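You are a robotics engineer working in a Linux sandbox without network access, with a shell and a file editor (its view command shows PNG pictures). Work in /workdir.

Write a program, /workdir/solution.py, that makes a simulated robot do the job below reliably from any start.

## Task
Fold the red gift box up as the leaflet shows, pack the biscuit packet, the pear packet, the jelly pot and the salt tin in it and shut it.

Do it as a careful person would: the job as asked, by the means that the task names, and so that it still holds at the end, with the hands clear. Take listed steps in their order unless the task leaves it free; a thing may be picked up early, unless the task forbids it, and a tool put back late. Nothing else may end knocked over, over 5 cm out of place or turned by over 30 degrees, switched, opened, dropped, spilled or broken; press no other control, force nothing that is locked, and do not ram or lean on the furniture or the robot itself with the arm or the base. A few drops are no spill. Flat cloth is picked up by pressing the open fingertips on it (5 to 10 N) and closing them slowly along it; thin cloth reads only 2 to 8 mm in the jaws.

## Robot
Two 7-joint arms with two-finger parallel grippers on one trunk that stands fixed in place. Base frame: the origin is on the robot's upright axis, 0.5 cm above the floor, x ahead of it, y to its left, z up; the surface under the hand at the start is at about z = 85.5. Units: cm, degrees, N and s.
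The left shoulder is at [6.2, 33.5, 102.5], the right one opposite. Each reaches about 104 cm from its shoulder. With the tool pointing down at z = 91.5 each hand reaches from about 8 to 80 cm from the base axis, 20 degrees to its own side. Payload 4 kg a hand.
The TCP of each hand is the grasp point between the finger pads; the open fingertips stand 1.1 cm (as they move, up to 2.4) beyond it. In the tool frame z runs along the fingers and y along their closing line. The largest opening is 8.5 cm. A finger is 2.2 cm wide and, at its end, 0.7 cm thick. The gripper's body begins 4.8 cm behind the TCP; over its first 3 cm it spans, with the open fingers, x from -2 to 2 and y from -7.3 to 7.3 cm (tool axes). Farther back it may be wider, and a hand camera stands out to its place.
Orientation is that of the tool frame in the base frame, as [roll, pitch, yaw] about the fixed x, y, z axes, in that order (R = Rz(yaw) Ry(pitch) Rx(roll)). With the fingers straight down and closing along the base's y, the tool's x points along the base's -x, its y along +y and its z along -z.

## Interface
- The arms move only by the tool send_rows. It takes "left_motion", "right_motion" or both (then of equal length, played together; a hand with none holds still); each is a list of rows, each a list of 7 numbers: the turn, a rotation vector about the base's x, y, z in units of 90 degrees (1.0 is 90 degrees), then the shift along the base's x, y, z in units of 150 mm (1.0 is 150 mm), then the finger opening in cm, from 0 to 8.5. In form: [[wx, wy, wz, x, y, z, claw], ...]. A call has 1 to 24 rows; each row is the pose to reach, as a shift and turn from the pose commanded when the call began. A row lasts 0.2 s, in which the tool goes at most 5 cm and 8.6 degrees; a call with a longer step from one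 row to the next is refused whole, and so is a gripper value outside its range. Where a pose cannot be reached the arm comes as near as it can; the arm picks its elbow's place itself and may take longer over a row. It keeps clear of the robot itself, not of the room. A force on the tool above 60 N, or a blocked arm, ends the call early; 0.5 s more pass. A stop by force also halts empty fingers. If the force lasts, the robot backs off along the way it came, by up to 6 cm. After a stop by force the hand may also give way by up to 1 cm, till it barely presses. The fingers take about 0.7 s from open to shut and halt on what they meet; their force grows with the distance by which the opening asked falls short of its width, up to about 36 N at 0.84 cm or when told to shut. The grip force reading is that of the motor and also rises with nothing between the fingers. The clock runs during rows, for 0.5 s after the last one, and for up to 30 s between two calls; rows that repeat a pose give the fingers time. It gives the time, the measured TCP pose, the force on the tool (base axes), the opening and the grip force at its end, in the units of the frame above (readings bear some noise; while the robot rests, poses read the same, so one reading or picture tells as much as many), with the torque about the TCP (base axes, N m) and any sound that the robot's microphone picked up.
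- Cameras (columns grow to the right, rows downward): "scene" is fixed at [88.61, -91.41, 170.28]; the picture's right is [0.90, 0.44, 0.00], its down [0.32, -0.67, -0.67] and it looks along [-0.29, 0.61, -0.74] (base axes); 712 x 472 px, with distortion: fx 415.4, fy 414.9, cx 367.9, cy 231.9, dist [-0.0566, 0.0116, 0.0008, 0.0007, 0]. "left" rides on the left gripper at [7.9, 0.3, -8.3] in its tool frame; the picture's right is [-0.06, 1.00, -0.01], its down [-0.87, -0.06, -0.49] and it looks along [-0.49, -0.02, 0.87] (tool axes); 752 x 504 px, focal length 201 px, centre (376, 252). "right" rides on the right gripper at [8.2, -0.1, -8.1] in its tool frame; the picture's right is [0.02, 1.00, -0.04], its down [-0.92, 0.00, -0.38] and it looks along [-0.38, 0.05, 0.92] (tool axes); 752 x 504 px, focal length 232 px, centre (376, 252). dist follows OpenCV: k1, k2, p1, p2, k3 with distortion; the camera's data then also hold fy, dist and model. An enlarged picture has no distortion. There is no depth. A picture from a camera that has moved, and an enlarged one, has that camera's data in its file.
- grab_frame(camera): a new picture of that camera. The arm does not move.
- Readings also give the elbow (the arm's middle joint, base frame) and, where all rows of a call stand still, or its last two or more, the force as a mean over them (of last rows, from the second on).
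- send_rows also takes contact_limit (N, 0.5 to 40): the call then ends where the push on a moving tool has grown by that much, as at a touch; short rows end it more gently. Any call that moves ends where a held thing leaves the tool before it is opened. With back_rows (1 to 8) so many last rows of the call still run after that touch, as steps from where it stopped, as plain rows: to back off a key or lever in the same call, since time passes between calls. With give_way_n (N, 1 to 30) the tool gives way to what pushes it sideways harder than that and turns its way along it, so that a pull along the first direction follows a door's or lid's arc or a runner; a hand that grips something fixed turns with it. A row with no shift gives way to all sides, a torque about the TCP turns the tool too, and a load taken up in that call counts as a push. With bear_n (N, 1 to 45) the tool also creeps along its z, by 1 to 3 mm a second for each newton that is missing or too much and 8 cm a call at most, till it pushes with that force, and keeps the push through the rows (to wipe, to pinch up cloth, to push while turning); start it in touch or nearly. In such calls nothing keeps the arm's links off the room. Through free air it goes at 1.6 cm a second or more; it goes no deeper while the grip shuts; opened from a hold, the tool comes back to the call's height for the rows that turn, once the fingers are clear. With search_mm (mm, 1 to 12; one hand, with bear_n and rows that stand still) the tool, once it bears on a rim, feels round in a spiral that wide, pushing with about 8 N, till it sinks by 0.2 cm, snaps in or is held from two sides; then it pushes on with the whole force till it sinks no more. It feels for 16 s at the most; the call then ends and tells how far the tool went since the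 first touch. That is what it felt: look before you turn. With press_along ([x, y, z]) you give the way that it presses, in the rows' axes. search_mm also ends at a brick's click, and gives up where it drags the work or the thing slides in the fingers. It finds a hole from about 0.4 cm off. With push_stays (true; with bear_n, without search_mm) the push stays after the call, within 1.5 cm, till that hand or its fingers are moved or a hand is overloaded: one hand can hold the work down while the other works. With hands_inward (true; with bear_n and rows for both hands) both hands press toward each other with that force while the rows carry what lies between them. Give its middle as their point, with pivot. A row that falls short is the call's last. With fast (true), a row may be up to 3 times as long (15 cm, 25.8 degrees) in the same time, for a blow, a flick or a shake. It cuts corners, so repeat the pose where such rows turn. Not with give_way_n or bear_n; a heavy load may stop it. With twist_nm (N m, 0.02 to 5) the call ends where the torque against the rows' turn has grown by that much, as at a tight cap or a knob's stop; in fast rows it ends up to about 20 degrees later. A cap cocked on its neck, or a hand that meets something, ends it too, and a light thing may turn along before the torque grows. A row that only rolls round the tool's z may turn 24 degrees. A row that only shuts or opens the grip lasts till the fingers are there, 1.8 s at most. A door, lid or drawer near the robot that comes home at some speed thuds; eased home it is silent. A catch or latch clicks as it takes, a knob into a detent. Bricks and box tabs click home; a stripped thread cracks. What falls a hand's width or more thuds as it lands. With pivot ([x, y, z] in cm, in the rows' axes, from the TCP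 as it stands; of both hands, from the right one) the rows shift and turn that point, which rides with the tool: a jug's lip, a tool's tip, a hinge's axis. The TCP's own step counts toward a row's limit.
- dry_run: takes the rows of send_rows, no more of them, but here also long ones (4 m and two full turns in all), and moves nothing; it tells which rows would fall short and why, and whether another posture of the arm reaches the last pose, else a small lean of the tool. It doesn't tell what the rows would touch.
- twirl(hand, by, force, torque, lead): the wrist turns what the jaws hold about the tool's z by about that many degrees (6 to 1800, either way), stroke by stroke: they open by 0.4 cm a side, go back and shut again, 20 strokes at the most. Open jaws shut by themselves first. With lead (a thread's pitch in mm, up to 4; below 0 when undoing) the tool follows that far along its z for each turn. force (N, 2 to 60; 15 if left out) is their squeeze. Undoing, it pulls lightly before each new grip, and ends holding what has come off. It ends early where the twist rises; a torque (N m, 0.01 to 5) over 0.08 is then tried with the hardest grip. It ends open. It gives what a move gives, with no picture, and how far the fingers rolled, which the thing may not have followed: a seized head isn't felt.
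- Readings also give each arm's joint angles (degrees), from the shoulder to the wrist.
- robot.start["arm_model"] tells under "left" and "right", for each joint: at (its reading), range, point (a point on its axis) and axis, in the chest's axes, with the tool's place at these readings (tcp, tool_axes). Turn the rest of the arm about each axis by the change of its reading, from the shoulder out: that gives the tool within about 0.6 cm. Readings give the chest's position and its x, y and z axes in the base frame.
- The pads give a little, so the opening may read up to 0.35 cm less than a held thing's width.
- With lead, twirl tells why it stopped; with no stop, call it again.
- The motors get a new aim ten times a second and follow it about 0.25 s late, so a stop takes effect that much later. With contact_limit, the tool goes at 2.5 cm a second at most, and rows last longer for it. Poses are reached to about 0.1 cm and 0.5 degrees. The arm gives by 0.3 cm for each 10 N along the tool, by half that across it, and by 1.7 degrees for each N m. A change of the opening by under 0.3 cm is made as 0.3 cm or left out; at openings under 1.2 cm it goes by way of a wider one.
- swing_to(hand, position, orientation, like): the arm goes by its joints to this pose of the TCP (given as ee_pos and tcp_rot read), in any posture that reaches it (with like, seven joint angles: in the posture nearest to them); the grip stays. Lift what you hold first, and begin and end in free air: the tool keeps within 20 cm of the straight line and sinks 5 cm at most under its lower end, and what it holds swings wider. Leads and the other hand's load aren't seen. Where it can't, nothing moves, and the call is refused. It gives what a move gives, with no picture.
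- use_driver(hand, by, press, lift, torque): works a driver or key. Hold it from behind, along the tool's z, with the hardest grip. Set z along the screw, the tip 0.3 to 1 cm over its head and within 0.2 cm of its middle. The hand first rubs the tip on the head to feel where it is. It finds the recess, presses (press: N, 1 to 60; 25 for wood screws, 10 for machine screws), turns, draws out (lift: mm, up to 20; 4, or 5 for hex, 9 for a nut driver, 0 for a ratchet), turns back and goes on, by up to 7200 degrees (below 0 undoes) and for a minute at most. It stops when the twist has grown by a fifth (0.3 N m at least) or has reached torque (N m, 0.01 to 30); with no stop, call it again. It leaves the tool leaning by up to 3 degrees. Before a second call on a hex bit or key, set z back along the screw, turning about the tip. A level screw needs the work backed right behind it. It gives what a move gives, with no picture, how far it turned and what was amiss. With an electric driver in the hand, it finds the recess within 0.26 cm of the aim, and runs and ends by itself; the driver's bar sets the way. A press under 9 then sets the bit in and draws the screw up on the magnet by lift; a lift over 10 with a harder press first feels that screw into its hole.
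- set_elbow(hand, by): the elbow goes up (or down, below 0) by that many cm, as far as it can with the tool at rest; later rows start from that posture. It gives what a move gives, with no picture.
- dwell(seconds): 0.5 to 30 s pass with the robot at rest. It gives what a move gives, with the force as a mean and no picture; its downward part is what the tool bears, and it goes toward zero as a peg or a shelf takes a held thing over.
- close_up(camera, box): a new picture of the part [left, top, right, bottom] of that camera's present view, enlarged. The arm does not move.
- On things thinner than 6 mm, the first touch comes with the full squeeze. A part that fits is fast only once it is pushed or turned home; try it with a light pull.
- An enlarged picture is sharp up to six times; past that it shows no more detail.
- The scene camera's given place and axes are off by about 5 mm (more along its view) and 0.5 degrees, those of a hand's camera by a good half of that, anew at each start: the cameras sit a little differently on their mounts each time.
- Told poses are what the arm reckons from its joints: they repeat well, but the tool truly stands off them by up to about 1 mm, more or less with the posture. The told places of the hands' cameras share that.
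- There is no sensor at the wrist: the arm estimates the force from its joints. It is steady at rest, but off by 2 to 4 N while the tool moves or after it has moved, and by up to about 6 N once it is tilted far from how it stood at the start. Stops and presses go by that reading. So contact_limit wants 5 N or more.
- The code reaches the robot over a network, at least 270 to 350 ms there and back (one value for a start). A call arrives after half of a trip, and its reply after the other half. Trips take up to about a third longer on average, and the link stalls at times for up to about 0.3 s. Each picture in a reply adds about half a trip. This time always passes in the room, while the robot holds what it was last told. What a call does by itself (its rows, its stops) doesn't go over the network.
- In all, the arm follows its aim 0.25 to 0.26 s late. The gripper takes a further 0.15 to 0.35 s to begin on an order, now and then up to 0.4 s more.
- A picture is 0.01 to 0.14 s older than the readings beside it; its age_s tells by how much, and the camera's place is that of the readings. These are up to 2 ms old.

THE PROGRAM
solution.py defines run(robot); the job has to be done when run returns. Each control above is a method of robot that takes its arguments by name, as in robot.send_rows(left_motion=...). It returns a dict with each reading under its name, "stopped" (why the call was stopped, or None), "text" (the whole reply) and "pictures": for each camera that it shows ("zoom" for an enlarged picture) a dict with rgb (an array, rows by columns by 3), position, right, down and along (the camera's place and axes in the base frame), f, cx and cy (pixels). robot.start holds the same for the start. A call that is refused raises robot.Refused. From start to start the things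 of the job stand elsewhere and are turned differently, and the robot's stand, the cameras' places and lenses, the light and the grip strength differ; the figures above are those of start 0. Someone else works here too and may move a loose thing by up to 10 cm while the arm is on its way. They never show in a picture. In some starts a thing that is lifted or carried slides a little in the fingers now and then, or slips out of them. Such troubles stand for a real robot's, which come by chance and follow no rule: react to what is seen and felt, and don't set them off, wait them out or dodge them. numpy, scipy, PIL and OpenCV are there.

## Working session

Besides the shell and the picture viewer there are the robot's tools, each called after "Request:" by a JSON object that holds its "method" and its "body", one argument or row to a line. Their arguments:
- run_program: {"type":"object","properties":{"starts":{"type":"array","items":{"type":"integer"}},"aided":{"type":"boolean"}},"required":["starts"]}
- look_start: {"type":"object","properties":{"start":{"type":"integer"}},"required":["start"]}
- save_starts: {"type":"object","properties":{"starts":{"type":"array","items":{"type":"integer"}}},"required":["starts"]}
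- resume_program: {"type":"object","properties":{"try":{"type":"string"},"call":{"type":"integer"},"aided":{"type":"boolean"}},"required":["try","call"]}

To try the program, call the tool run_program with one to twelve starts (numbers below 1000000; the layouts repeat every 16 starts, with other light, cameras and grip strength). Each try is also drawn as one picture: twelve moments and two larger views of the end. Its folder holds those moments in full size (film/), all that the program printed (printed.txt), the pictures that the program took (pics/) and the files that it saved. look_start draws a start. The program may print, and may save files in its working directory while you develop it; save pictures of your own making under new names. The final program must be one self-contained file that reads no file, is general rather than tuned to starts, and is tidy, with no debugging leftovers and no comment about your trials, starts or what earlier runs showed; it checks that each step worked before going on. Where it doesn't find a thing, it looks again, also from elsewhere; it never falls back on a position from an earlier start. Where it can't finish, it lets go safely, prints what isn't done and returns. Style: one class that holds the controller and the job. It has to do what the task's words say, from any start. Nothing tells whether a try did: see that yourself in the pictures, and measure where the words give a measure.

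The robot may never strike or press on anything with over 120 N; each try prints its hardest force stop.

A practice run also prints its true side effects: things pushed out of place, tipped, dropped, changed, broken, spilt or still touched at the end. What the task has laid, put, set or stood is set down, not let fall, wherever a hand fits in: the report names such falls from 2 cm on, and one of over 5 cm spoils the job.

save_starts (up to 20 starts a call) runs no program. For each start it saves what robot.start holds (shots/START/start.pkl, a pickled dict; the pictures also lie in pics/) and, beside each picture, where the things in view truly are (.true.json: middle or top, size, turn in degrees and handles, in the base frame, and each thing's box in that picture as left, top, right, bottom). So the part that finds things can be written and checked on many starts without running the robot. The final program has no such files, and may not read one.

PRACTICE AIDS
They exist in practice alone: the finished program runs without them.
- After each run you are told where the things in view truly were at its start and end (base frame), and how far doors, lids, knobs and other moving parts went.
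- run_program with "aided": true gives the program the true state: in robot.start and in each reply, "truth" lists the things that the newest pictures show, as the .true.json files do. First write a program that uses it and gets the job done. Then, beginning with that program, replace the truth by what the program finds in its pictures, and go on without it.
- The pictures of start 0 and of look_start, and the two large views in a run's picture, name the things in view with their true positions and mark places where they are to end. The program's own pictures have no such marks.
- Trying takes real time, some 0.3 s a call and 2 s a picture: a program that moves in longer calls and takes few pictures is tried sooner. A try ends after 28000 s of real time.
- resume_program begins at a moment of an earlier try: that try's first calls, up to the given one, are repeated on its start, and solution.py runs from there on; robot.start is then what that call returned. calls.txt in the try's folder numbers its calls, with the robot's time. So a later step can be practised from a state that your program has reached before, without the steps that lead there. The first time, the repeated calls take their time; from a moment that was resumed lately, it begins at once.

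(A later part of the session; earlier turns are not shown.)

Request:
{"method": "run_program", "body": {
  "starts": [64,66,67,74,77,78,79,68],
  "aided": true
}}

```text
start 64: the program ran to its end; ended at 930 s after 405 calls; force stops 0; side effects: none; picture: runs/058_start64/film.png
truly, at the start (base frame, cm): red gift box middle [51.0, -11.0, 85.6], turned -90.0 degrees; biscuit packet middle [57.9, 25.7, 88.0], turned 13.0 degrees; red gift box inside top [51.4, -11.0, 85.7], turned -90.0 degrees; pear packet middle [58.0, 16.9, 87.9], turned 37.0 degrees; jelly pot middle [49.5, 16.2, 88.5], turned 45.0 degrees; salt tin middle [47.8, 25.2, 88.0], turned 12.0 degrees; red gift box front wall middle [42.0, -11.0, 85.6], turned to 0.0 degrees (shut 90.0, open 0.0); red gift box right front ear middle [42.1, -23.5, 85.6], turned to -0.0 degrees (shut 90.0, open 0.0); red gift box left front ear middle [42.2, 1.6, 85.6], turned to -0.0 degrees (shut 90.0, open 0.0); red gift box right outer wall middle [50.9, -24.0, 85.6], turned to 0.0 degrees (shut 90.0, open 0.0); red gift box left outer wall middle [51.1, 2.0, 85.6], turned to 0.0 degrees (shut 90.0, open 0.0); red gift box back wall middle [60.0, -11.1, 85.6], turned to -0.0 degrees (shut 90.0, open 0.0); red gift box right wall top middle [50.9, -27.1, 85.6], turned to 0.0 degrees (shut 90.0, open 0.0); red gift box left wall top middle [51.1, 5.1, 85.6], turned to 0.0 degrees (shut 90.0, open 0.0); serving board middle [55.1, 21.7, 86.1], turned -98.0 degrees; red gift box right back ear middle [59.8, -23.6, 85.6], turned to 0.0 degrees (shut 90.0, open 0.0)
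truly, at the end (base frame, cm): red gift box left wall top middle [50.8, 0.3, 91.4], turned to 90.9 degrees (shut 90.0, open 0.0); serving board middle [55.1, 21.7, 86.1], turned -98.0 degrees; red gift box left outer wall middle [50.8, 0.5, 88.5], turned to 89.6 degrees (shut 90.0, open 0.0); red gift box left inner wall middle [50.8, 0.0, 88.6], turned to 89.1 degrees (shut 90.0, open 0.0); red gift box left lid wing middle [50.7, -0.5, 89.0], turned to 93.7 degrees (shut 90.0, open 0.0); red gift box right wall top middle [50.8, -19.5, 91.4], turned to 90.0 degrees (shut 90.0, open 0.0); red gift box right lid wing middle [50.7, -18.7, 89.0], turned to 93.4 degrees (shut 90.0, open 0.0); red gift box right outer wall middle [50.8, -19.7, 88.5], turned to 89.6 degrees (shut 90.0, open 0.0); red gift box right inner wall middle [50.8, -19.2, 88.6], turned to 90.3 degrees (shut 90.0, open 0.0); juice glass middle [69.7, 6.8, 89.6], turned 112.0 degrees; red gift box lid middle [50.9, -9.6, 91.2], turned to 91.5 degrees (shut 90.0, open 0.0); red gift box front wall middle [44.7, -9.6, 88.5], turned to 89.5 degrees (shut 90.0, open 0.0); red gift box back wall middle [56.9, -9.6, 88.5], turned to 90.5 degrees (shut 90.0, open 0.0); juice glass middle [73.9, 21.6, 89.6], turned 98.0 degrees; walnut middle [65.1, -47.9, 87.4], turned 136.0 degrees; raclette cheese slice middle [50.0, 45.1, 86.3]
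truly, parts that move: red gift box front wall turns from 90 (shut) to 0 (open) degrees: 0 at the start, 0 to 150.1 on the way, 89.5 at the end; red gift box right front ear turns from 90 (shut) to 0 (open) degrees: -0 at the start, -27.7 to 149.3 on the way, 89.5 at the end; red gift box left front ear turns from 90 (shut) to 0 (open) degrees: -0 at the start, -27.7 to 160 on the way, 89.5 at the end; red gift box right outer wall turns from 90 (shut) to 0 (open) degrees: 0 at the start, 0 to 90.4 on the way, 89.6 at the end; red gift box left outer wall turns from 90 (shut) to 0 (open) degrees: 0 at the start, 0 to 90.5 on the way, 89.6 at the end; red gift box back wall turns from 90 (shut) to 0 (open) degrees: -0 at the start, -0 to 91.8 on the way, 90.5 at the end; red gift box right wall top turns from 90 (shut) to 0 (open) degrees: 0 at the start, 0 to 103.6 on the way, 90 at the end; red gift box left wall top turns from 90 (shut) to 0 (open) degrees: 0 at the start, 0 to 103.5 on the way, 90.9 at the end
The box is folded, packed and shut.

start 66: the program ran to its end; ended at 924 s after 405 calls; force stops 0; side effects: none; picture: runs/058_start66/film.png
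truly, at the start (base frame, cm): red gift box middle [42.5, -22.0, 86.6], turned -99.0 degrees; biscuit packet middle [53.6, 4.9, 88.9], turned 146.0 degrees; red gift box inside top [42.9, -22.0, 86.7], turned -99.0 degrees; pear packet middle [44.0, 7.4, 88.9], turned 95.0 degrees; jelly pot middle [54.5, 16.2, 89.4], turned 53.0 degrees; salt tin middle [47.8, 19.2, 89.1], turned 7.0 degrees; red gift box front wall middle [33.7, -20.6, 86.6], turned to 0.0 degrees (shut 90.0, open 0.0); red gift box back wall middle [51.4, -23.4, 86.6], turned to -0.0 degrees (shut 90.0, open 0.0); red gift box left outer wall middle [44.5, -9.1, 86.6], turned to 0.0 degrees (shut 90.0, open 0.0); red gift box left front ear middle [35.7, -8.2, 86.6], turned to -0.0 degrees (shut 90.0, open 0.0); red gift box right outer wall middle [40.5, -34.8, 86.6], turned to 0.0 degrees (shut 90.0, open 0.0); red gift box right front ear middle [31.8, -33.0, 86.6], turned to -0.0 degrees (shut 90.0, open 0.0); red gift box left wall top middle [45.0, -6.0, 86.6], turned to 0.0 degrees (shut 90.0, open 0.0); red gift box left back ear middle [53.2, -10.9, 86.6], turned to 0.0 degrees (shut 90.0, open 0.0); red gift box right wall top middle [40.0, -37.9, 86.6], turned to 0.0 degrees (shut 90.0, open 0.0); red gift box right back ear middle [49.3, -35.7, 86.6], turned to 0.0 degrees (shut 90.0, open 0.0)
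truly, at the end (base frame, cm): juice glass middle [64.0, 1.9, 90.8], turned 73.0 degrees; serving board middle [50.8, 11.2, 87.1], turned 169.0 degrees; red gift box left wall top middle [49.2, -13.0, 92.4], turned to 90.5 degrees (shut 90.0, open 0.0); red gift box left outer wall middle [49.4, -12.8, 89.5], turned to 89.6 degrees (shut 90.0, open 0.0); red gift box left inner wall middle [49.0, -13.2, 89.5], turned to 89.4 degrees (shut 90.0, open 0.0); red gift box left lid wing middle [48.6, -13.5, 90.0], turned to 93.9 degrees (shut 90.0, open 0.0); red gift box right wall top middle [35.6, -27.3, 92.4], turned to 90.3 degrees (shut 90.0, open 0.0); juice glass middle [67.7, 16.6, 90.8], turned 104.0 degrees; red gift box right lid wing middle [36.0, -26.7, 90.0], turned to 92.7 degrees (shut 90.0, open 0.0); red gift box right outer wall middle [35.4, -27.5, 89.5], turned to 89.6 degrees (shut 90.0, open 0.0); red gift box right inner wall middle [35.8, -27.1, 89.5], turned to 90.0 degrees (shut 90.0, open 0.0); red gift box lid middle [42.4, -20.2, 92.2], turned to 91.4 degrees (shut 90.0, open 0.0); red gift box front wall middle [38.0, -15.9, 89.4], turned to 89.4 degrees (shut 90.0, open 0.0); orange half middle [77.4, 5.8, 89.6], turned 85.0 degrees; red gift box tuck flap middle [38.1, -16.1, 89.3], turned to 88.1 degrees (shut 90.0, open 0.0); red gift box back wall middle [46.8, -24.3, 89.5], turned to 90.5 degrees (shut 90.0, open 0.0)
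truly, parts that move: red gift box front wall turns from 90 (shut) to 0 (open) degrees: 0 at the start, 0 to 148 on the way, 89.4 at the end; red gift box back wall turns from 90 (shut) to 0 (open) degrees: -0 at the start, -0 to 91.8 on the way, 90.5 at the end; red gift box left outer wall turns from 90 (shut) to 0 (open) degrees: 0 at the start, -0.1 to 90.9 on the way, 89.6 at the end; red gift box left front ear turns from 90 (shut) to 0 (open) degrees: -0 at the start, -24.9 to 149.3 on the way, 89.5 at the end; red gift box right outer wall turns from 90 (shut) to 0 (open) degrees: 0 at the start, 0 to 90.4 on the way, 89.6 at the end; red gift box right front ear turns from 90 (shut) to 0 (open) degrees: -0 at the start, -24.9 to 149.9 on the way, 89.5 at the end; red gift box left wall top turns from 90 (shut) to 0 (open) degrees: 0 at the start, 0 to 103.7 on the way, 90.5 at the end; red gift box left back ear turns from 90 (shut) to 0 (open) degrees: 0 at the start, 0 to 152.5 on the way, 89.5 at the end
The box is folded, packed and shut.

start 67: the program ran to its end; ended at 917 s after 413 calls; force stops 0; side effects: none; picture: runs/058_start67/film.png
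truly, at the start (base frame, cm): red gift box middle [46.1, -26.4, 85.3], turned -127.0 degrees; biscuit packet middle [48.1, 15.7, 87.7], turned 84.0 degrees; red gift box inside top [46.4, -26.6, 85.4], turned -127.0 degrees; pear packet middle [40.2, 18.8, 87.7], turned -20.0 degrees; jelly pot middle [40.8, 8.8, 88.0], turned 2.0 degrees; salt tin middle [47.2, 7.8, 87.7], turned 45.0 degrees; red gift box back wall middle [53.2, -31.8, 85.3], turned to -0.0 degrees (shut 90.0, open 0.0); red gift box front wall middle [38.9, -20.9, 85.3], turned to 0.0 degrees (shut 90.0, open 0.0); red gift box right outer wall middle [38.2, -36.7, 85.3], turned to 0.0 degrees (shut 90.0, open 0.0); red gift box right back ear middle [45.5, -41.7, 85.3], turned to 0.0 degrees (shut 90.0, open 0.0); serving board middle [44.2, 12.7, 85.8], turned 3.0 degrees; red gift box right wall top middle [36.3, -39.2, 85.3], turned to 0.0 degrees (shut 90.0, open 0.0); red gift box right front ear middle [31.4, -31.0, 85.3], turned to -0.0 degrees (shut 90.0, open 0.0); red gift box left outer wall middle [53.9, -16.0, 85.3], turned to 0.0 degrees (shut 90.0, open 0.0); red gift box left back ear middle [60.7, -21.7, 85.3], turned to 0.0 degrees (shut 90.0, open 0.0); red gift box lid middle [60.3, -37.2, 85.3], turned to 0.0 degrees (shut 90.0, open 0.0)
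truly, at the end (base frame, cm): serving board middle [44.2, 12.7, 85.8], turned 3.0 degrees; juice glass middle [61.4, 11.3, 89.6], turned 91.0 degrees; red gift box left wall top middle [53.9, -8.8, 91.1], turned to 91.1 degrees (shut 90.0, open 0.0); juice glass middle [61.8, -0.7, 89.6], turned 79.0 degrees; red gift box right wall top middle [50.1, -28.2, 91.1], turned to 91.7 degrees (shut 90.0, open 0.0); red gift box left outer wall middle [54.0, -8.6, 88.3], turned to 89.6 degrees (shut 90.0, open 0.0); red gift box left inner wall middle [53.9, -9.1, 88.3], turned to 89.0 degrees (shut 90.0, open 0.0); red gift box left lid wing middle [53.7, -9.6, 88.8], turned to 95.9 degrees (shut 90.0, open 0.0); red gift box right lid wing middle [50.1, -27.5, 88.8], turned to 91.7 degrees (shut 90.0, open 0.0); red gift box right outer wall middle [50.0, -28.4, 88.3], turned to 89.6 degrees (shut 90.0, open 0.0); red gift box right inner wall middle [50.1, -28.0, 88.3], turned to 88.6 degrees (shut 90.0, open 0.0); red gift box lid middle [52.1, -18.5, 90.9], turned to 91.5 degrees (shut 90.0, open 0.0); red gift box front wall middle [46.0, -17.3, 88.2], turned to 89.6 degrees (shut 90.0, open 0.0); red gift box tuck flap middle [46.2, -17.4, 88.1], turned to 88.0 degrees (shut 90.0, open 0.0); red gift box back wall middle [58.0, -19.7, 88.3], turned to 90.5 degrees (shut 90.0, open 0.0); walnut middle [58.7, -55.6, 87.1], turned 139.0 degrees
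truly, parts that move: red gift box back wall turns from 90 (shut) to 0 (open) degrees: -0 at the start, -0 to 91.8 on the way, 90.5 at the end; red gift box front wall turns from 90 (shut) to 0 (open) degrees: 0 at the start, 0 to 150.7 on the way, 89.6 at the end; red gift box right outer wall turns from 90 (shut) to 0 (open) degrees: 0 at the start, 0 to 90.4 on the way, 89.6 at the end; red gift box right back ear turns from 90 (shut) to 0 (open) degrees: 0 at the start, 0 to 152 on the way, 89.6 at the end; red gift box right wall top turns from 90 (shut) to 0 (open) degrees: 0 at the start, 0 to 103.6 on the way, 91.7 at the end; red gift box right front ear turns from 90 (shut) to 0 (open) degrees: -0 at the start, -30.1 to 149.3 on the way, 89.5 at the end; red gift box left outer wall turns from 90 (shut) to 0 (open) degrees: 0 at the start, -0.5 to 90.4 on the way, 89.6 at the end; red gift box left back ear turns from 90 (shut) to 0 (open) degrees: 0 at the start, 0 to 154.5 on the way, 89.5 at the end
The box is folded, packed and shut.

start 74: the program ran to its end; ended at 293 s after 127 calls; force stops 0; side effects: none; picture: runs/058_start74/film.png
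truly, at the start (base frame, cm): red gift box middle [49.6, -19.5, 86.0], turned -122.0 degrees; biscuit packet middle [55.8, 22.8, 88.3], turned -122.0 degrees; red gift box inside top [50.0, -19.7, 86.1], turned -122.0 degrees; pear packet middle [52.1, 14.1, 88.3], turned 145.0 degrees; jelly pot middle [46.6, 22.7, 88.7], turned 173.0 degrees; salt tin middle [44.6, 16.8, 88.4], turned 17.0 degrees; red gift box front wall middle [42.0, -14.8, 86.0], turned to 0.0 degrees (shut 90.0, open 0.0); red gift box right front ear middle [35.5, -25.5, 86.0], turned to -0.0 degrees (shut 90.0, open 0.0); red gift box left front ear middle [48.7, -4.2, 86.0], turned to -0.0 degrees (shut 90.0, open 0.0); serving board middle [49.5, 19.5, 86.5], turned -101.0 degrees; red gift box right outer wall middle [42.8, -30.5, 86.0], turned to 0.0 degrees (shut 90.0, open 0.0); red gift box left outer wall middle [56.5, -8.4, 86.0], turned to 0.0 degrees (shut 90.0, open 0.0); red gift box right wall top middle [41.2, -33.2, 86.0], turned to 0.0 degrees (shut 90.0, open 0.0); red gift box left wall top middle [58.1, -5.8, 86.0], turned to 0.0 degrees (shut 90.0, open 0.0); red gift box right inner wall middle [39.5, -35.8, 86.0], turned to 0.0 degrees (shut 90.0, open 0.0); red gift box back wall middle [57.3, -24.2, 86.0], turned to -0.0 degrees (shut 90.0, open 0.0)
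truly, at the end (base frame, cm): red gift box middle [49.4, -19.1, 89.4], turned -123.0 degrees; biscuit packet middle [55.8, 22.8, 88.3], turned -122.0 degrees; red gift box inside top [49.8, -19.3, 89.2], turned -123.0 degrees; pear packet middle [52.1, 14.1, 88.3], turned 145.0 degrees; jelly pot middle [46.6, 22.7, 88.7], turned 173.0 degrees; salt tin middle [44.6, 16.8, 88.4], turned 17.0 degrees; red gift box right front ear middle [42.9, -26.8, 93.6], turned to 87.4 degrees (shut 90.0, open 0.0); red gift box right outer wall middle [42.4, -30.1, 89.4], turned to 0.8 degrees (shut 90.0, open 0.0); red gift box right wall top middle [40.7, -32.7, 89.4], turned to 0.0 degrees (shut 90.0, open 0.0); red gift box front wall middle [46.5, -17.2, 95.1], turned to 89.4 degrees (shut 90.0, open 0.0); red gift box right back ear middle [50.3, -31.5, 89.1], turned to 89.0 degrees (shut 90.0, open 0.0); red gift box right inner wall middle [39.1, -35.3, 89.5], turned to 0.0 degrees (shut 90.0, open 0.0); red gift box left inner wall middle [59.9, -3.0, 89.4], turned to -0.0 degrees (shut 90.0, open 0.0); juice glass middle [68.9, 3.0, 90.2], turned 65.0 degrees; red gift box left wall top middle [58.2, -5.6, 89.4], turned to -0.0 degrees (shut 90.0, open 0.0); red gift box left front ear middle [53.6, -10.1, 93.6], turned to 89.9 degrees (shut 90.0, open 0.0)
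truly, parts that move: red gift box front wall turns from 90 (shut) to 0 (open) degrees: 0 at the start, 0 to 151.2 on the way, 89.4 at the end; red gift box right front ear turns from 90 (shut) to 0 (open) degrees: -0 at the start, -32.6 to 148.8 on the way, 87.4 at the end; red gift box left front ear turns from 90 (shut) to 0 (open) degrees: -0 at the start, -32.6 to 151.9 on the way, 89.9 at the end; red gift box right outer wall turns from 90 (shut) to 0 (open) degrees: 0 at the start, 0 to 1.7 on the way, 0.8 at the end; red gift box left outer wall turns from 90 (shut) to 0 (open) degrees: 0 at the start, 0 to 0 on the way, -0 at the end; red gift box right wall top turns from 90 (shut) to 0 (open) degrees: 0 at the start, 0 to 0.1 on the way, 0 at the end; red gift box left wall top turns from 90 (shut) to 0 (open) degrees: 0 at the start, 0 to 0 on the way, -0 at the end; red gift box right inner wall turns from 90 (shut) to 0 (open) degrees: 0 at the start, 0 to 0 on the way, 0 at the end
Stopped: the left back ear panel doesn't stay folded. Not done: fold its walls, crease its lid, make room for packing, pack the biscuit packet, pack the pear packet, pack the jelly pot, pack the salt tin, shut the box.

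start 77: the program ran to its end; ended at 939 s after 414 calls; force stops 0; side effects: none; picture: runs/058_start77/film.png
truly, at the start (base frame, cm): red gift box middle [52.7, -26.4, 85.4], turned -99.0 degrees; biscuit packet middle [61.4, 11.3, 87.8], turned -118.0 degrees; red gift box inside top [53.1, -26.5, 85.5], turned -99.0 degrees; pear packet middle [63.5, 2.0, 87.7], turned 163.0 degrees; jelly pot middle [54.2, 9.9, 88.2], turned -23.0 degrees; salt tin middle [55.0, 4.0, 87.9], turned -147.0 degrees; red gift box front wall middle [43.8, -25.0, 85.4], turned to 0.0 degrees (shut 90.0, open 0.0); red gift box right front ear middle [42.0, -37.5, 85.4], turned to -0.0 degrees (shut 90.0, open 0.0); red gift box right outer wall middle [50.7, -39.3, 85.4], turned to 0.0 degrees (shut 90.0, open 0.0); red gift box right wall top middle [50.2, -42.4, 85.4], turned to 0.0 degrees (shut 90.0, open 0.0); red gift box right inner wall middle [49.7, -45.4, 85.4], turned to 0.0 degrees (shut 90.0, open 0.0); red gift box back wall middle [61.6, -27.8, 85.4], turned to -0.0 degrees (shut 90.0, open 0.0); red gift box right back ear middle [59.5, -40.2, 85.4], turned to 0.0 degrees (shut 90.0, open 0.0); red gift box left front ear middle [45.9, -12.7, 85.4], turned to -0.0 degrees (shut 90.0, open 0.0); red gift box left outer wall middle [54.7, -13.6, 85.4], turned to 0.0 degrees (shut 90.0, open 0.0); red gift box left wall top middle [55.2, -10.5, 85.4], turned to 0.0 degrees (shut 90.0, open 0.0)
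truly, at the end (base frame, cm): serving board middle [59.4, 7.4, 85.9], turned -88.0 degrees; red gift box left wall top middle [54.4, -13.8, 91.2], turned to 89.7 degrees (shut 90.0, open 0.0); red gift box left outer wall middle [54.5, -13.6, 88.3], turned to 89.6 degrees (shut 90.0, open 0.0); red gift box left inner wall middle [54.2, -14.0, 88.4], turned to 90.3 degrees (shut 90.0, open 0.0); red gift box left lid wing middle [53.8, -14.3, 88.8], turned to 93.7 degrees (shut 90.0, open 0.0); red gift box right wall top middle [42.7, -29.7, 91.2], turned to 89.5 degrees (shut 90.0, open 0.0); red gift box right lid wing middle [43.0, -29.0, 88.8], turned to 94.0 degrees (shut 90.0, open 0.0); red gift box right outer wall middle [42.5, -29.9, 88.3], turned to 89.6 degrees (shut 90.0, open 0.0); red gift box right inner wall middle [42.8, -29.5, 88.4], turned to 90.8 degrees (shut 90.0, open 0.0); juice glass middle [77.3, -1.9, 89.6], turned 60.0 degrees; juice glass middle [77.3, 12.9, 89.6], turned 82.0 degrees; red gift box lid middle [48.6, -21.8, 91.0], turned to 91.3 degrees (shut 90.0, open 0.0); red gift box front wall middle [43.6, -18.1, 88.3], turned to 89.4 degrees (shut 90.0, open 0.0); red gift box tuck flap middle [43.8, -18.2, 88.2], turned to 88.2 degrees (shut 90.0, open 0.0); red gift box back wall middle [53.4, -25.3, 88.3], turned to 90.7 degrees (shut 90.0, open 0.0); raclette cheese slice middle [58.5, 34.3, 86.1]
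truly, parts that move: red gift box front wall turns from 90 (shut) to 0 (open) degrees: 0 at the start, 0 to 150.9 on the way, 89.4 at the end; red gift box right front ear turns from 90 (shut) to 0 (open) degrees: -0 at the start, -30.9 to 148.8 on the way, 89.5 at the end; red gift box right outer wall turns from 90 (shut) to 0 (open) degrees: 0 at the start, 0 to 90.4 on the way, 89.6 at the end; red gift box right wall top turns from 90 (shut) to 0 (open) degrees: 0 at the start, 0 to 103.8 on the way, 89.5 at the end; red gift box right inner wall turns from 90 (shut) to 0 (open) degrees: 0 at the start, 0 to 106.8 on the way, 90.8 at the end; red gift box back wall turns from 90 (shut) to 0 (open) degrees: -0 at the start, -0 to 91.8 on the way, 90.7 at the end; red gift box right back ear turns from 90 (shut) to 0 (open) degrees: 0 at the start, 0 to 153.1 on the way, 89.6 at the end; red gift box left front ear turns from 90 (shut) to 0 (open) degrees: -0 at the start, -30.9 to 157.1 on the way, 89.5 at the end
The box is folded, packed and shut.

start 78: the program ran to its end; ended at 442 s after 190 calls; force stops 0; side effects: none; picture: runs/058_start78/film.png
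truly, at the start (base frame, cm): red gift box middle [54.8, -33.6, 86.7], turned -114.0 degrees; biscuit packet middle [51.1, 11.8, 89.0], turned 42.0 degrees; red gift box inside top [55.1, -33.8, 86.8], turned -114.0 degrees; pear packet middle [57.1, 8.6, 89.1], turned -123.0 degrees; jelly pot middle [53.1, -0.1, 89.5], turned -129.0 degrees; salt tin middle [45.0, 1.3, 89.2], turned -50.0 degrees; red gift box front wall middle [46.6, -30.0, 86.7], turned to 0.0 degrees (shut 90.0, open 0.0); serving board middle [51.9, 4.6, 87.2], turned -20.0 degrees; red gift box right front ear middle [41.6, -41.5, 86.7], turned to -0.0 degrees (shut 90.0, open 0.0); red gift box left front ear middle [51.8, -18.6, 86.7], turned to -0.0 degrees (shut 90.0, open 0.0); red gift box right outer wall middle [49.5, -45.5, 86.7], turned to 0.0 degrees (shut 90.0, open 0.0); raclette cheese slice middle [47.9, 27.3, 87.5]; red gift box left outer wall middle [60.1, -21.8, 86.7], turned to 0.0 degrees (shut 90.0, open 0.0); red gift box right wall top middle [48.2, -48.4, 86.7], turned to 0.0 degrees (shut 90.0, open 0.0); red gift box left wall top middle [61.3, -18.9, 86.7], turned to 0.0 degrees (shut 90.0, open 0.0); cheese plate middle [51.6, 27.0, 87.1], turned 85.0 degrees
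truly, at the end (base frame, cm): red gift box middle [53.8, -33.5, 86.8], turned -113.0 degrees; biscuit packet middle [51.1, 11.8, 89.0], turned 42.0 degrees; red gift box inside top [54.2, -33.7, 86.9], turned -113.0 degrees; pear packet middle [57.1, 8.6, 89.1], turned -123.0 degrees; jelly pot middle [53.1, -0.1, 89.5], turned -129.0 degrees; salt tin middle [45.0, 1.3, 89.2], turned -50.0 degrees; red gift box right back ear middle [55.7, -45.1, 90.6], turned to 88.6 degrees (shut 90.0, open 0.0); red gift box right front ear middle [46.6, -41.3, 89.6], turned to 86.6 degrees (shut 90.0, open 0.0); red gift box right outer wall middle [48.7, -45.5, 86.9], turned to 2.8 degrees (shut 90.0, open 0.0); red gift box right wall top middle [47.5, -48.3, 87.0], turned to 0.2 degrees (shut 90.0, open 0.0); red gift box front wall middle [48.1, -31.1, 89.6], turned to 87.6 degrees (shut 90.0, open 0.0); red gift box right inner wall middle [46.3, -51.2, 87.2], turned to -0.0 degrees (shut 90.0, open 0.0); red gift box right lid wing middle [63.1, -49.9, 94.8], turned to 0.0 degrees (shut 90.0, open 0.0); red gift box back wall middle [61.4, -36.8, 88.7], turned to 42.0 degrees (shut 90.0, open 0.0); red gift box lid middle [67.5, -39.4, 94.6], turned to -0.1 degrees (shut 90.0, open 0.0); red gift box left inner wall middle [58.4, -22.8, 93.0], turned to 71.7 degrees (shut 90.0, open 0.0)
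truly, parts that move: red gift box front wall turns from 90 (shut) to 0 (open) degrees: 0 at the start, 0 to 150.7 on the way, 87.6 at the end; red gift box right front ear turns from 90 (shut) to 0 (open) degrees: -0 at the start, -30.1 to 151.1 on the way, 86.6 at the end; red gift box left front ear turns from 90 (shut) to 0 (open) degrees: -0 at the start, -30.1 to 145.4 on the way, 89.5 at the end; red gift box right outer wall turns from 90 (shut) to 0 (open) degrees: 0 at the start, 0 to 15 on the way, 2.8 at the end; red gift box left outer wall turns from 90 (shut) to 0 (open) degrees: 0 at the start, 0 to 90.5 on the way, 48.1 at the end; red gift box right wall top turns from 90 (shut) to 0 (open) degrees: 0 at the start, 0 to 0.2 on the way, 0.2 at the end; red gift box left wall top turns from 90 (shut) to 0 (open) degrees: 0 at the start, 0 to 57.6 on the way, 29.8 at the end; red gift box left inner wall turns from 90 (shut) to 0 (open) degrees: 0 at the start, 0 to 125 on the way, 71.7 at the end
Stopped: the left side doesn't lock. Not done: fold its walls, crease its lid, make room for packing, pack the biscuit packet, pack the pear packet, pack the jelly pot, pack the salt tin, shut the box.

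start 79: the program ran to its end; ended at 996 s after 453 calls; force stops 0; side effects: none; picture: runs/058_start79/film.png
truly, at the start (base frame, cm): red gift box middle [57.9, -8.7, 86.6], turned -84.0 degrees; biscuit packet middle [63.3, 31.3, 89.0], turned -157.0 degrees; red gift box inside top [58.3, -8.7, 86.7], turned -84.0 degrees; pear packet middle [60.6, 23.4, 88.9], turned 138.0 degrees; jelly pot middle [51.2, 27.3, 89.4], turned 54.0 degrees; salt tin middle [53.5, 35.8, 89.1], turned -86.0 degrees; red gift box front wall middle [49.0, -9.6, 86.6], turned to 0.0 degrees (shut 90.0, open 0.0); red gift box left front ear middle [47.8, 2.9, 86.6], turned to -0.0 degrees (shut 90.0, open 0.0); serving board middle [57.1, 28.9, 87.1], turned -103.0 degrees; red gift box right front ear middle [50.3, -22.1, 86.6], turned to -0.0 degrees (shut 90.0, open 0.0); raclette cheese slice middle [47.5, 49.4, 87.3]; red gift box left outer wall middle [56.6, 4.2, 86.6], turned to 0.0 degrees (shut 90.0, open 0.0); red gift box left inner wall middle [56.0, 10.4, 86.6], turned to 0.0 degrees (shut 90.0, open 0.0); red gift box right outer wall middle [59.2, -21.6, 86.6], turned to 0.0 degrees (shut 90.0, open 0.0); red gift box left wall top middle [56.3, 7.4, 86.6], turned to 0.0 degrees (shut 90.0, open 0.0); cheese plate middle [51.3, 49.8, 86.9], turned 95.0 degrees
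truly, at the end (base frame, cm): biscuit packet middle [58.2, 2.2, 88.0], turned 155.0 degrees; serving board middle [57.1, 28.9, 87.1], turned -103.0 degrees; red gift box left lid wing middle [59.0, 5.7, 94.3], turned to -83.1 degrees (shut 90.0, open 0.0); red gift box left wall top middle [59.3, 5.9, 92.4], turned to 93.0 degrees (shut 90.0, open 0.0); red gift box right wall top middle [51.2, -12.1, 92.4], turned to 90.4 degrees (shut 90.0, open 0.0); red gift box left outer wall middle [59.4, 6.1, 89.5], turned to 89.6 degrees (shut 90.0, open 0.0); red gift box right lid wing middle [51.5, -11.4, 90.0], turned to 92.8 degrees (shut 90.0, open 0.0); juice glass middle [76.4, 29.0, 91.1], turned 95.0 degrees; red gift box right outer wall middle [51.1, -12.3, 89.5], turned to 89.6 degrees (shut 90.0, open 0.0); red gift box right inner wall middle [51.3, -11.9, 89.5], turned to 89.9 degrees (shut 90.0, open 0.0); juice glass middle [77.3, 19.0, 91.1], turned 95.0 degrees; red gift box lid middle [55.3, -3.1, 92.2], turned to 91.5 degrees (shut 90.0, open 0.0); red gift box front wall middle [49.7, -0.6, 89.4], turned to 89.5 degrees (shut 90.0, open 0.0); red gift box tuck flap middle [49.9, -0.7, 89.3], turned to 88.0 degrees (shut 90.0, open 0.0); red gift box back wall middle [60.8, -5.6, 89.5], turned to 90.5 degrees (shut 90.0, open 0.0); raclette cheese slice middle [55.1, 50.1, 87.3]
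truly, parts that move: red gift box front wall turns from 90 (shut) to 0 (open) degrees: 0 at the start, 0 to 150.9 on the way, 89.5 at the end; red gift box left front ear turns from 90 (shut) to 0 (open) degrees: -0 at the start, -31.1 to 152.5 on the way, 89.5 at the end; red gift box right front ear turns from 90 (shut) to 0 (open) degrees: -0 at the start, -31.1 to 149 on the way, 89.5 at the end; red gift box left outer wall turns from 90 (shut) to 0 (open) degrees: 0 at the start, 0 to 90.4 on the way, 89.6 at the end; red gift box left inner wall turns from 90 (shut) to 0 (open) degrees: 0 at the start, 0 to 105 on the way, 86.7 at the end; red gift box right outer wall turns from 90 (shut) to 0 (open) degrees: 0 at the start, 0 to 90.4 on the way, 89.6 at the end; red gift box left wall top turns from 90 (shut) to 0 (open) degrees: 0 at the start, 0 to 103.7 on the way, 93 at the end; red gift box right wall top turns from 90 (shut) to 0 (open) degrees: 0 at the start, 0 to 103.8 on the way, 90.4 at the end
The box is folded, packed and shut.

start 68: the program ran to its end; ended at 949 s after 420 calls; force stops 0; side effects: none; picture: runs/058_start68/film.png
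truly, at the start (base frame, cm): red gift box middle [57.2, -29.8, 85.4], turned -92.0 degrees; biscuit packet middle [62.2, 14.5, 87.9], turned -105.0 degrees; red gift box inside top [57.6, -29.8, 85.5], turned -92.0 degrees; pear packet middle [57.5, 5.9, 87.7], turned 65.0 degrees; jelly pot middle [52.7, 18.9, 88.1], turned 28.0 degrees; salt tin middle [52.2, 7.4, 87.7], turned -125.0 degrees; red gift box front wall middle [48.2, -29.5, 85.4], turned to 0.0 degrees (shut 90.0, open 0.0); red gift box right front ear middle [47.9, -42.0, 85.4], turned to -0.0 degrees (shut 90.0, open 0.0); red gift box left front ear middle [48.8, -16.9, 85.4], turned to -0.0 degrees (shut 90.0, open 0.0); red gift box right outer wall middle [56.7, -42.8, 85.4], turned to 0.0 degrees (shut 90.0, open 0.0); red gift box left outer wall middle [57.6, -16.8, 85.4], turned to 0.0 degrees (shut 90.0, open 0.0); serving board middle [57.0, 11.2, 85.9], turned -102.0 degrees; red gift box right wall top middle [56.6, -45.9, 85.4], turned to 0.0 degrees (shut 90.0, open 0.0); red gift box left wall top middle [57.7, -13.7, 85.4], turned to 0.0 degrees (shut 90.0, open 0.0); red gift box back wall middle [66.2, -30.1, 85.4], turned to -0.0 degrees (shut 90.0, open 0.0); red gift box right inner wall middle [56.5, -49.0, 85.4], turned to 0.0 degrees (shut 90.0, open 0.0)
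truly, at the end (base frame, cm): serving board middle [57.0, 11.2, 85.9], turned -102.0 degrees; red gift box left wall top middle [57.4, -9.4, 91.2], turned to 90.1 degrees (shut 90.0, open 0.0); red gift box right wall top middle [50.5, -27.9, 91.2], turned to 89.2 degrees (shut 90.0, open 0.0); red gift box left outer wall middle [57.5, -9.1, 88.3], turned to 89.6 degrees (shut 90.0, open 0.0); red gift box left lid wing middle [57.1, -10.0, 88.8], turned to 92.4 degrees (shut 90.0, open 0.0); red gift box left inner wall middle [57.3, -9.6, 88.3], turned to 89.9 degrees (shut 90.0, open 0.0); juice glass middle [72.7, 4.6, 89.5], turned 54.0 degrees; red gift box right lid wing middle [50.7, -27.2, 88.8], turned to 91.8 degrees (shut 90.0, open 0.0); red gift box right outer wall middle [50.4, -28.1, 88.3], turned to 89.6 degrees (shut 90.0, open 0.0); red gift box right inner wall middle [50.6, -27.6, 88.3], turned to 91.1 degrees (shut 90.0, open 0.0); juice glass middle [75.2, 15.4, 89.5], turned 123.0 degrees; red gift box lid middle [54.0, -18.6, 91.0], turned to 91.4 degrees (shut 90.0, open 0.0); red gift box front wall middle [48.2, -16.5, 88.2], turned to 89.5 degrees (shut 90.0, open 0.0); red gift box tuck flap middle [48.4, -16.6, 88.1], turned to 88.1 degrees (shut 90.0, open 0.0); red gift box back wall middle [59.6, -20.7, 88.3], turned to 90.5 degrees (shut 90.0, open 0.0); walnut middle [66.9, -54.9, 87.1], turned 136.0 degrees
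truly, parts that move: red gift box front wall turns from 90 (shut) to 0 (open) degrees: 0 at the start, 0 to 148.3 on the way, 89.5 at the end; red gift box right front ear turns from 90 (shut) to 0 (open) degrees: -0 at the start, -25.8 to 149.8 on the way, 89.5 at the end; red gift box left front ear turns from 90 (shut) to 0 (open) degrees: -0 at the start, -25.8 to 155.5 on the way, 89.5 at the end; red gift box right outer wall turns from 90 (shut) to 0 (open) degrees: 0 at the start, 0 to 90.4 on the way, 89.6 at the end; red gift box left outer wall turns from 90 (shut) to 0 (open) degrees: 0 at the start, 0 to 90.5 on the way, 89.6 at the end; red gift box right wall top turns from 90 (shut) to 0 (open) degrees: 0 at the start, 0 to 103.7 on the way, 89.2 at the end; red gift box left wall top turns from 90 (shut) to 0 (open) degrees: 0 at the start, 0 to 103.7 on the way, 90.1 at the end; red gift box back wall turns from 90 (shut) to 0 (open) degrees: -0 at the start, -0 to 91.8 on the way, 90.5 at the end
The box is folded, packed and shut.
```

```bash
cd /workdir && tail -qn1 runs/058*/printed.txt; ./sm 058
```

```text
The box is folded, packed and shut.
The box is folded, packed and shut.
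The box is folded, packed and shut.
The box is folded, packed and shut.
Stopped: the left back ear panel doesn't stay folded. Not done: fold its walls, crease its lid, make room for packing, pack the biscuit packet, pack the pear packet, pack the jelly pot, pack the salt tin, shut the box.
The box is folded, packed and shut.
Stopped: the left side doesn't lock. Not done: fold its walls, crease its lid, make room for packing, pack the biscuit packet, pack the pear packet, pack the jelly pot, pack the salt tin, shut the box.
The box is folded, packed and shut.
058_start64 L0 n=405  167:raise_side:item 327:GLANCE None jell[0.0,0.06,-0.07]L0.08
058_start66 L2 n=405  45:lookerr[0.43,0.01,-0.85] 134:roll_side:STOP(left)
058_start67 L3 n=413  182:roll_side:STOP(left) 322:glance/glance:item 322:GLANCE None jell[-0.16,-6.12,-0.05]L-0.05 323:pick/travel:item 324:GLANCE 8.2 jell[0.08,-0.07,-0.05]L-0.05
058_start68 L4 n=420  45:lookerr[0.4,-0.03,-1.19] 148:roll_side:STOP(left) 319:GLANCE None pear[0.22,0.0,-0.12]L-0.13y-2 321:GLANCE None pear[0.22,0.0,-0.12]L-0.13y-2 378:GLANCE None salt[0.04,0.0,0.13]L-0.03
058_start74 L10 n=127  83:lookerr[0.46,0.07,1.85] 104:sweep_ear:STOP 107:LBE90/0 109:sweep_ear:STOP 112:LBE90/0 114:sweep_ear:STOP 117:LBE90/0 119:sweep_ear:STOP 122:LBE90/0 122:RuntimeError: the left back ear panel doesn't stay folded
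058_start77 L13 n=414  
058_start78 L14 n=190 {'seat_tabs/grip': 3} 136:roll_side:STOP(left) 142:lookerr[0.13,0.42,-0.26] 185:RuntimeError: the left side doesn't lock
058_start79 L15 n=453  139:sweep_ear/crease:STOP 142:LBE90/14 188:hold_wall/travel:reach 275:LW90/-83 362:pick/travel:item 363:GLANCE 6.1 jell[-0.19,0.12,0.03]L0.01 364:pick/grip:item
```

```bash
cd /workdir && W=150 ./lg 058_start74 72 86; echo; W=150 ./lg 058_start78 76 84;  W=150 ./lg 058_start78 99 150 | grep -v travel
```

```text
LOOK [-0.04, -0.04, -0.32] moved [-0.1, 0.1, -0.4] [('BW', 31, 31.2)]
73 raise_back/travel r[9.3,-9.8,7.7] F[-1,0,-2] g5.97 D62
74 raise_back r[7.1,-9.8,3.2] F[-1,0,-1] g5.97 D59
75 raise_back/grip r[6.8,-9.9,2.8] F[-2,0,-1] g0.21 D59
76 let_go/ease l[-1.0,3.9,0.9] F[-1,0,11] g0.0 D64
77 raise_back/let_go l[-1.2,6.4,9.4] F[0,-2,0] g0.0 D66
78 park/travel l[-8.0,23.9,16.1] F[0,-1,-1] g0.0 D53
79 raise_back r[4.3,-9.8,2.2] F[1,0,4] g0.21 D33 BW=89 box[0.2,0.2,-0.3]t0
80 raise_back/press r[4.2,-9.7,2.0] F[0,-2,30] g0.21 D32 BW=92 box[0.2,0.2,-0.3]t0
STANDS True 91.8
LOOK [0.46, 0.07, 1.85] moved [-0.2, 0.3, -2.2] []
84 sweep_ear/travel l[-12.1,13.5,9.4] F[1,0,1] g0.0 D51 box[0.5,0.1,1.8]t0
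85 sweep_ear l[-10.4,11.3,1.8] F[0,0,2] g0.0 D50 box[0.5,0.1,1.8]t0
86 sweep_ear/crease l[-2.9,6.6,3.0] F[1,0,1] g0.0 D57 FW=83 LFE=152 RO=2 box[0.5,0.1,1.8]t0

76 raise_back/grip r[7.1,-9.9,2.7] F[0,0,-1] g0.2 D68
77 let_go/ease l[-0.8,4.0,0.9] F[-1,1,12] g0.0 D69
78 raise_back/let_go l[-1.4,6.7,9.0] F[0,1,1] g0.0 D70
79 park/travel l[-8.0,24.0,16.0] F[1,0,1] g0.0 D60
80 raise_back r[4.2,-9.9,2.2] F[0,2,1] g0.2 D30 BW=89
81 raise_back/press r[4.2,-9.9,1.4] F[-1,3,19] g0.2 D29 BW=92
STANDS True 91.8
LOOK [-0.01, 0.03, 0.46] moved [0.0, -0.1, -0.3] []
99 push_wing_back l[3.2,13.6,11.6] F[0,1,1] g0.0 D65 LW=-20
101 press r[3.9,-10.0,1.0] F[1,3,19] g0.2 D30
LOOK [0.22, 0.03, 0.41] moved [-0.2, -0.0, -0.9] []
105 sweep_ear l[8.6,13.0,2.5] F[-1,1,2] g0.0 D70
106 sweep_ear/crease l[1.7,10.6,3.4] F[-1,1,1] g0.0 D65 LBE=96
107 sweep_ear/crease l[3.2,6.4,3.5] F[0,2,0] g0.0 D70 LBE=151
109 sweep_ear/crease l[3.7,13.7,8.4] F[0,0,0] g0.0 D66 LBE=89
LOOK [0.05, -0.06, 0.08] moved [0.1, 0.0, 0.3] [('LBE', 89, 89.4)]
112 raise_side/ease r[4.1,-9.9,1.0] F[1,2,3] g0.2 D30
115 raise_side r[4.1,-10.2,1.1] F[-1,-1,6] g0.2 D28 RO=15 box[0.2,-0.3,0.1]t15
116 raise_side/press r[4.1,-10.2,1.0] F[1,0,11] g0.2 D28 box[0.2,-0.4,0.1]t15
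117 raise_side l[-0.3,21.1,4.9] F[1,1,2] g0.0 D69 box[0.2,-0.4,0.1]t15
118 raise_side/crease l[-0.3,9.1,9.4] F[0,3,4] g0.0 D70 LFE=90 LO=90 box[0.2,-0.4,0.1]t15
120 raise_side/crease l[-0.4,18.4,16.0] F[0,1,2] g0.0 D70 box[0.2,-0.4,-0.9]t15
121 raise_side/ease r[4.1,-10.2,1.1] F[-1,1,4] g0.2 D28 box[0.2,-0.4,0.1]t15
122 raise_side r[4.1,-9.8,1.0] F[-3,1,4] g0.2 D30 RO=4
123 raise_side/press r[4.1,-9.8,1.0] F[-2,1,13] g0.2 D29
STANDS True 91.3
125 slacken_back/press r[4.1,-9.8,1.0] F[-1,1,9] g0.2 D30
126 slacken_back/ease r[4.1,-9.8,1.1] F[-2,0,2] g0.2 D30
127 raise_side/slacken_back r[4.2,-9.8,1.1] F[-1,3,0] g0.2 D31 BW=88
128 slacken_back/press r[4.2,-9.8,1.1] F[-2,3,6] g0.2 D31
130 roll_side l[1.4,13.0,7.2] F[-1,0,1] g4.16 D65 LO=86 LT=2
131 roll_side l[1.5,8.5,5.6] F[1,1,8] g4.52/1.6 D66 LFE=96 LO=90 LT=58 LI=34 LBE=92
132 roll_side l[1.0,8.2,2.5] F[0,0,0] g4.32 D71 LFE=89 LO=89 LT=43 LI=96 LBE=90
133 roll_side l[1.1,8.5,2.2] F[0,-2,0] g3.45/1.4 D70 LI=104 RBE=89
134 roll_side l[1.0,9.0,2.2] F[0,-2,0] g2.56/2.8 D70 LI=112
135 roll_side l[1.0,9.4,2.2] F[-1,-1,0] g1.72/3.3 D70 LT=49 LI=117
136 roll_side l[1.0,9.6,2.1] F[-1,-1,0] g1.44/2.1 D70 LT=51 box[0.3,0.2,-0.9]t0 !STOP stopped in row 2 (left hand): the held thing left the tool; the 
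137 roll_side l[1.0,9.7,2.2] F[-2,0,-1] g1.08/1.2 D70 LT=53 LI=120 box[0.2,0.0,-0.9]t0
138 roll_side l[1.0,9.9,2.1] F[-1,0,0] g0.64 D70 LI=125 box[0.3,0.1,-0.9]t0
139 let_go/grip l[1.0,9.9,2.2] F[-1,-1,-1] g2.48 D70 LT=49 LI=117 box[0.3,0.1,-0.9]t0
140 roll_side/let_go l[-0.5,10.0,11.9] F[-1,0,1] g2.44 D71 LT=30 LI=72 box[0.4,0.2,-0.9]t0
LOOK [0.13, 0.42, -0.26] moved [0.1, -0.3, -0.7] []
144 seat_tabs/grip l[1.0,9.7,8.9] F[-1,0,0] g0.0 D69 box[0.1,0.4,-0.3]t0
145 seat_tabs l[1.0,9.8,6.9] F[0,-1,1] g0.0 D68 LT=33 LI=82 box[0.1,0.4,-0.3]t0
146 seat_tabs/press l[0.9,9.8,6.8] F[2,-1,6] g0.0 D68 box[0.1,0.4,-0.3]t0
148 seat_tabs/ease l[0.8,9.8,6.7] F[1,-1,4] g0.0 D68 box[0.1,0.4,-0.3]t0
149 seat_tabs/press l[0.8,9.8,6.7] F[3,-2,12] g0.0 D67 LI=84 box[0.1,0.4,-0.3]t0
```

```bash
cd /workdir && W=150 ./lg 058_start79 128 152;  J=1 W=220 ./lg 058_start79 186 190; W=170 ./lg 058_start79 262 278; grep -o " LW=[-0-9]*" runs/058_start79/log.txt | tr -d '\n'
```

```text
128 push_wing_back l[8.5,12.4,11.6] F[0,-1,-1] g0.0 D51 LW=-46
130 push_wing_back l[3.2,13.4,11.7] F[2,-2,0] g0.0 D46 LW=-23
131 travel l[-0.0,18.9,9.9] F[-2,-2,0] g0.0 D40
132 travel l[-0.0,18.9,9.9] F[-1,-3,1] g0.0 D41
133 press r[4.1,-9.9,1.8] F[3,1,20] g0.2 D36
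LOOK [-0.07, -0.12, -0.04] moved [0.0, 0.1, -0.3] []
136 sweep_ear/travel l[6.1,17.9,8.2] F[0,-2,0] g0.0 D46
137 sweep_ear l[8.5,12.8,2.6] F[0,-1,2] g0.0 D48
138 sweep_ear/crease l[1.6,10.7,3.5] F[0,3,-1] g0.0 D46 RBE=103 LBE=32 LW=-44 box[-2.3,-1.8,14.0]t1
139 sweep_ear/crease l[2.9,7.5,4.2] F[-2,3,0] g0.0 D52 RBE=110 LID=-2 LBE=14 LW=-123 box[-3.2,-3.3,21.0]t2 !STOP stopped in row 6 (left hand): the for
140 sweep_ear/crease l[6.2,17.8,8.1] F[-1,-1,1] g0.0 D45 LID=1 LW=-67 box[-3.0,-3.1,20.0]t0
LOOK [-0.21, -0.05, -0.07] moved [-2.6, -3.2, 20.0] [('LBE', 90, 14.1)]
143 sweep_ear/travel l[6.1,17.8,8.0] F[1,0,2] g0.0 D34 box[-0.2,-0.1,-0.1]t0
144 sweep_ear/travel l[6.1,18.0,8.2] F[-1,-2,1] g0.0 D34 box[-0.2,-0.1,-0.1]t0
145 sweep_ear l[8.5,12.8,2.5] F[-1,-1,1] g0.0 D37 box[-0.2,-0.1,-0.1]t0
146 sweep_ear/crease l[1.6,10.6,3.5] F[-1,-2,0] g0.0 D45 RBE=113 LBE=95 box[-0.8,-0.4,3.9]t0
147 sweep_ear/crease l[3.2,6.4,3.7] F[-1,-1,0] g0.0 D55 RBE=109 LID=-4 LBE=153
149 sweep_ear/crease l[3.7,13.6,8.5] F[1,-3,-1] g0.0 D40 LBE=91
LOOK [-0.09, 0.06, 0.52] moved [-0.1, 0.0, -0.6] [('LBE', 89, 90.9)]
152 raise_side/ease r[4.2,-9.1,1.8] F[3,1,4] g0.2 D37
186 seat_tabs/ease l[0.9,9.9,6.5] F[1,-2,3] g0.0 D55 J[71,36,29,85,13,55,-80] BW=88
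187 seat_tabs/let_go l[-1.0,10.0,15.8] F[1,-2,-1] g0.0 D59 J[73,30,29,76,14,69,-77]
188 hold_wall/travel l[-3.9,9.8,10.6] F[0,-2,-1] g3.0 D56 J[26,51,-72,80,73,99,-121] !left hand out of reach,a..far as the arm can: row 2 (row 2: the arm would meet the other arm; short by 0.7 cm and 0.0 degrees)
189 hold_wall/travel l[-3.9,9.8,10.6] F[0,-1,-2] g3.0 D56 J[37,38,-41,81,54,81,-112]
190 hold_wall/travel l[-4.4,9.9,10.0] F[1,-1,-3] g3.0 D56 J[37,38,-41,82,54,80,-113]
262 slide/ease r[-2.3,-9.8,3.0] F[2,4,3] g0.65 D44 box[-0.3,0.1,0.2]t0
263 slide r[-2.2,-9.9,3.0] F[1,4,2] g0.65 D44
264 slide/press r[-2.3,-9.9,3.0] F[3,3,9] g0.68 D44 box[-0.2,-0.0,0.1]t0
LOOK [-0.12, -0.16, 0.74] moved [-0.1, 0.1, -0.7] [('LID', 1, -0.3)]
267 fold_wing/travel l[12.2,17.9,15.8] F[-2,0,1] g4.55 D68
268 fold_wing/travel l[12.2,17.9,15.8] F[-1,0,0] g4.55 D68
269 fold_wing l[12.2,13.6,10.3] F[0,0,1] g4.55 D66 box[-0.2,-0.1,0.7]t0
270 fold_wing l[5.4,7.5,12.4] F[1,2,0] g3.0/1.1 D60 LID=8 LW=-140 box[-0.1,-0.2,-0.3]t2
271 fold_wing l[6.4,7.6,12.3] F[3,2,1] g1.95/18.7 D61 LID=1 box[-0.2,-0.2,0.7]t1
273 fold_wing l[5.5,16.5,18.5] F[0,0,0] g4.65 D63 RT=90 BW=91 LW=-83 box[-0.3,0.0,0.7]t0
LOOK [-0.09, -0.14, 1.25] moved [-0.2, 0.2, -0.5] [('LW', 90, -83.3)]
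276 fold_tuck/travel l[6.2,6.7,27.8] F[-1,-1,-1] g7.05 D68 box[-0.1,-0.2,1.2]t0
277 fold_tuck/travel l[6.2,2.0,25.4] F[-1,-1,2] g7.05 D67 box[-0.1,-0.2,1.2]t0
278 fold_tuck l[6.2,2.0,20.9] F[-1,0,1] g7.0 D65 box[-0.1,-0.2,1.2]t0
 LW=-46 LW=-23 LW=-44 LW=-123 LW=-67 LW=-140 LW=-83
```

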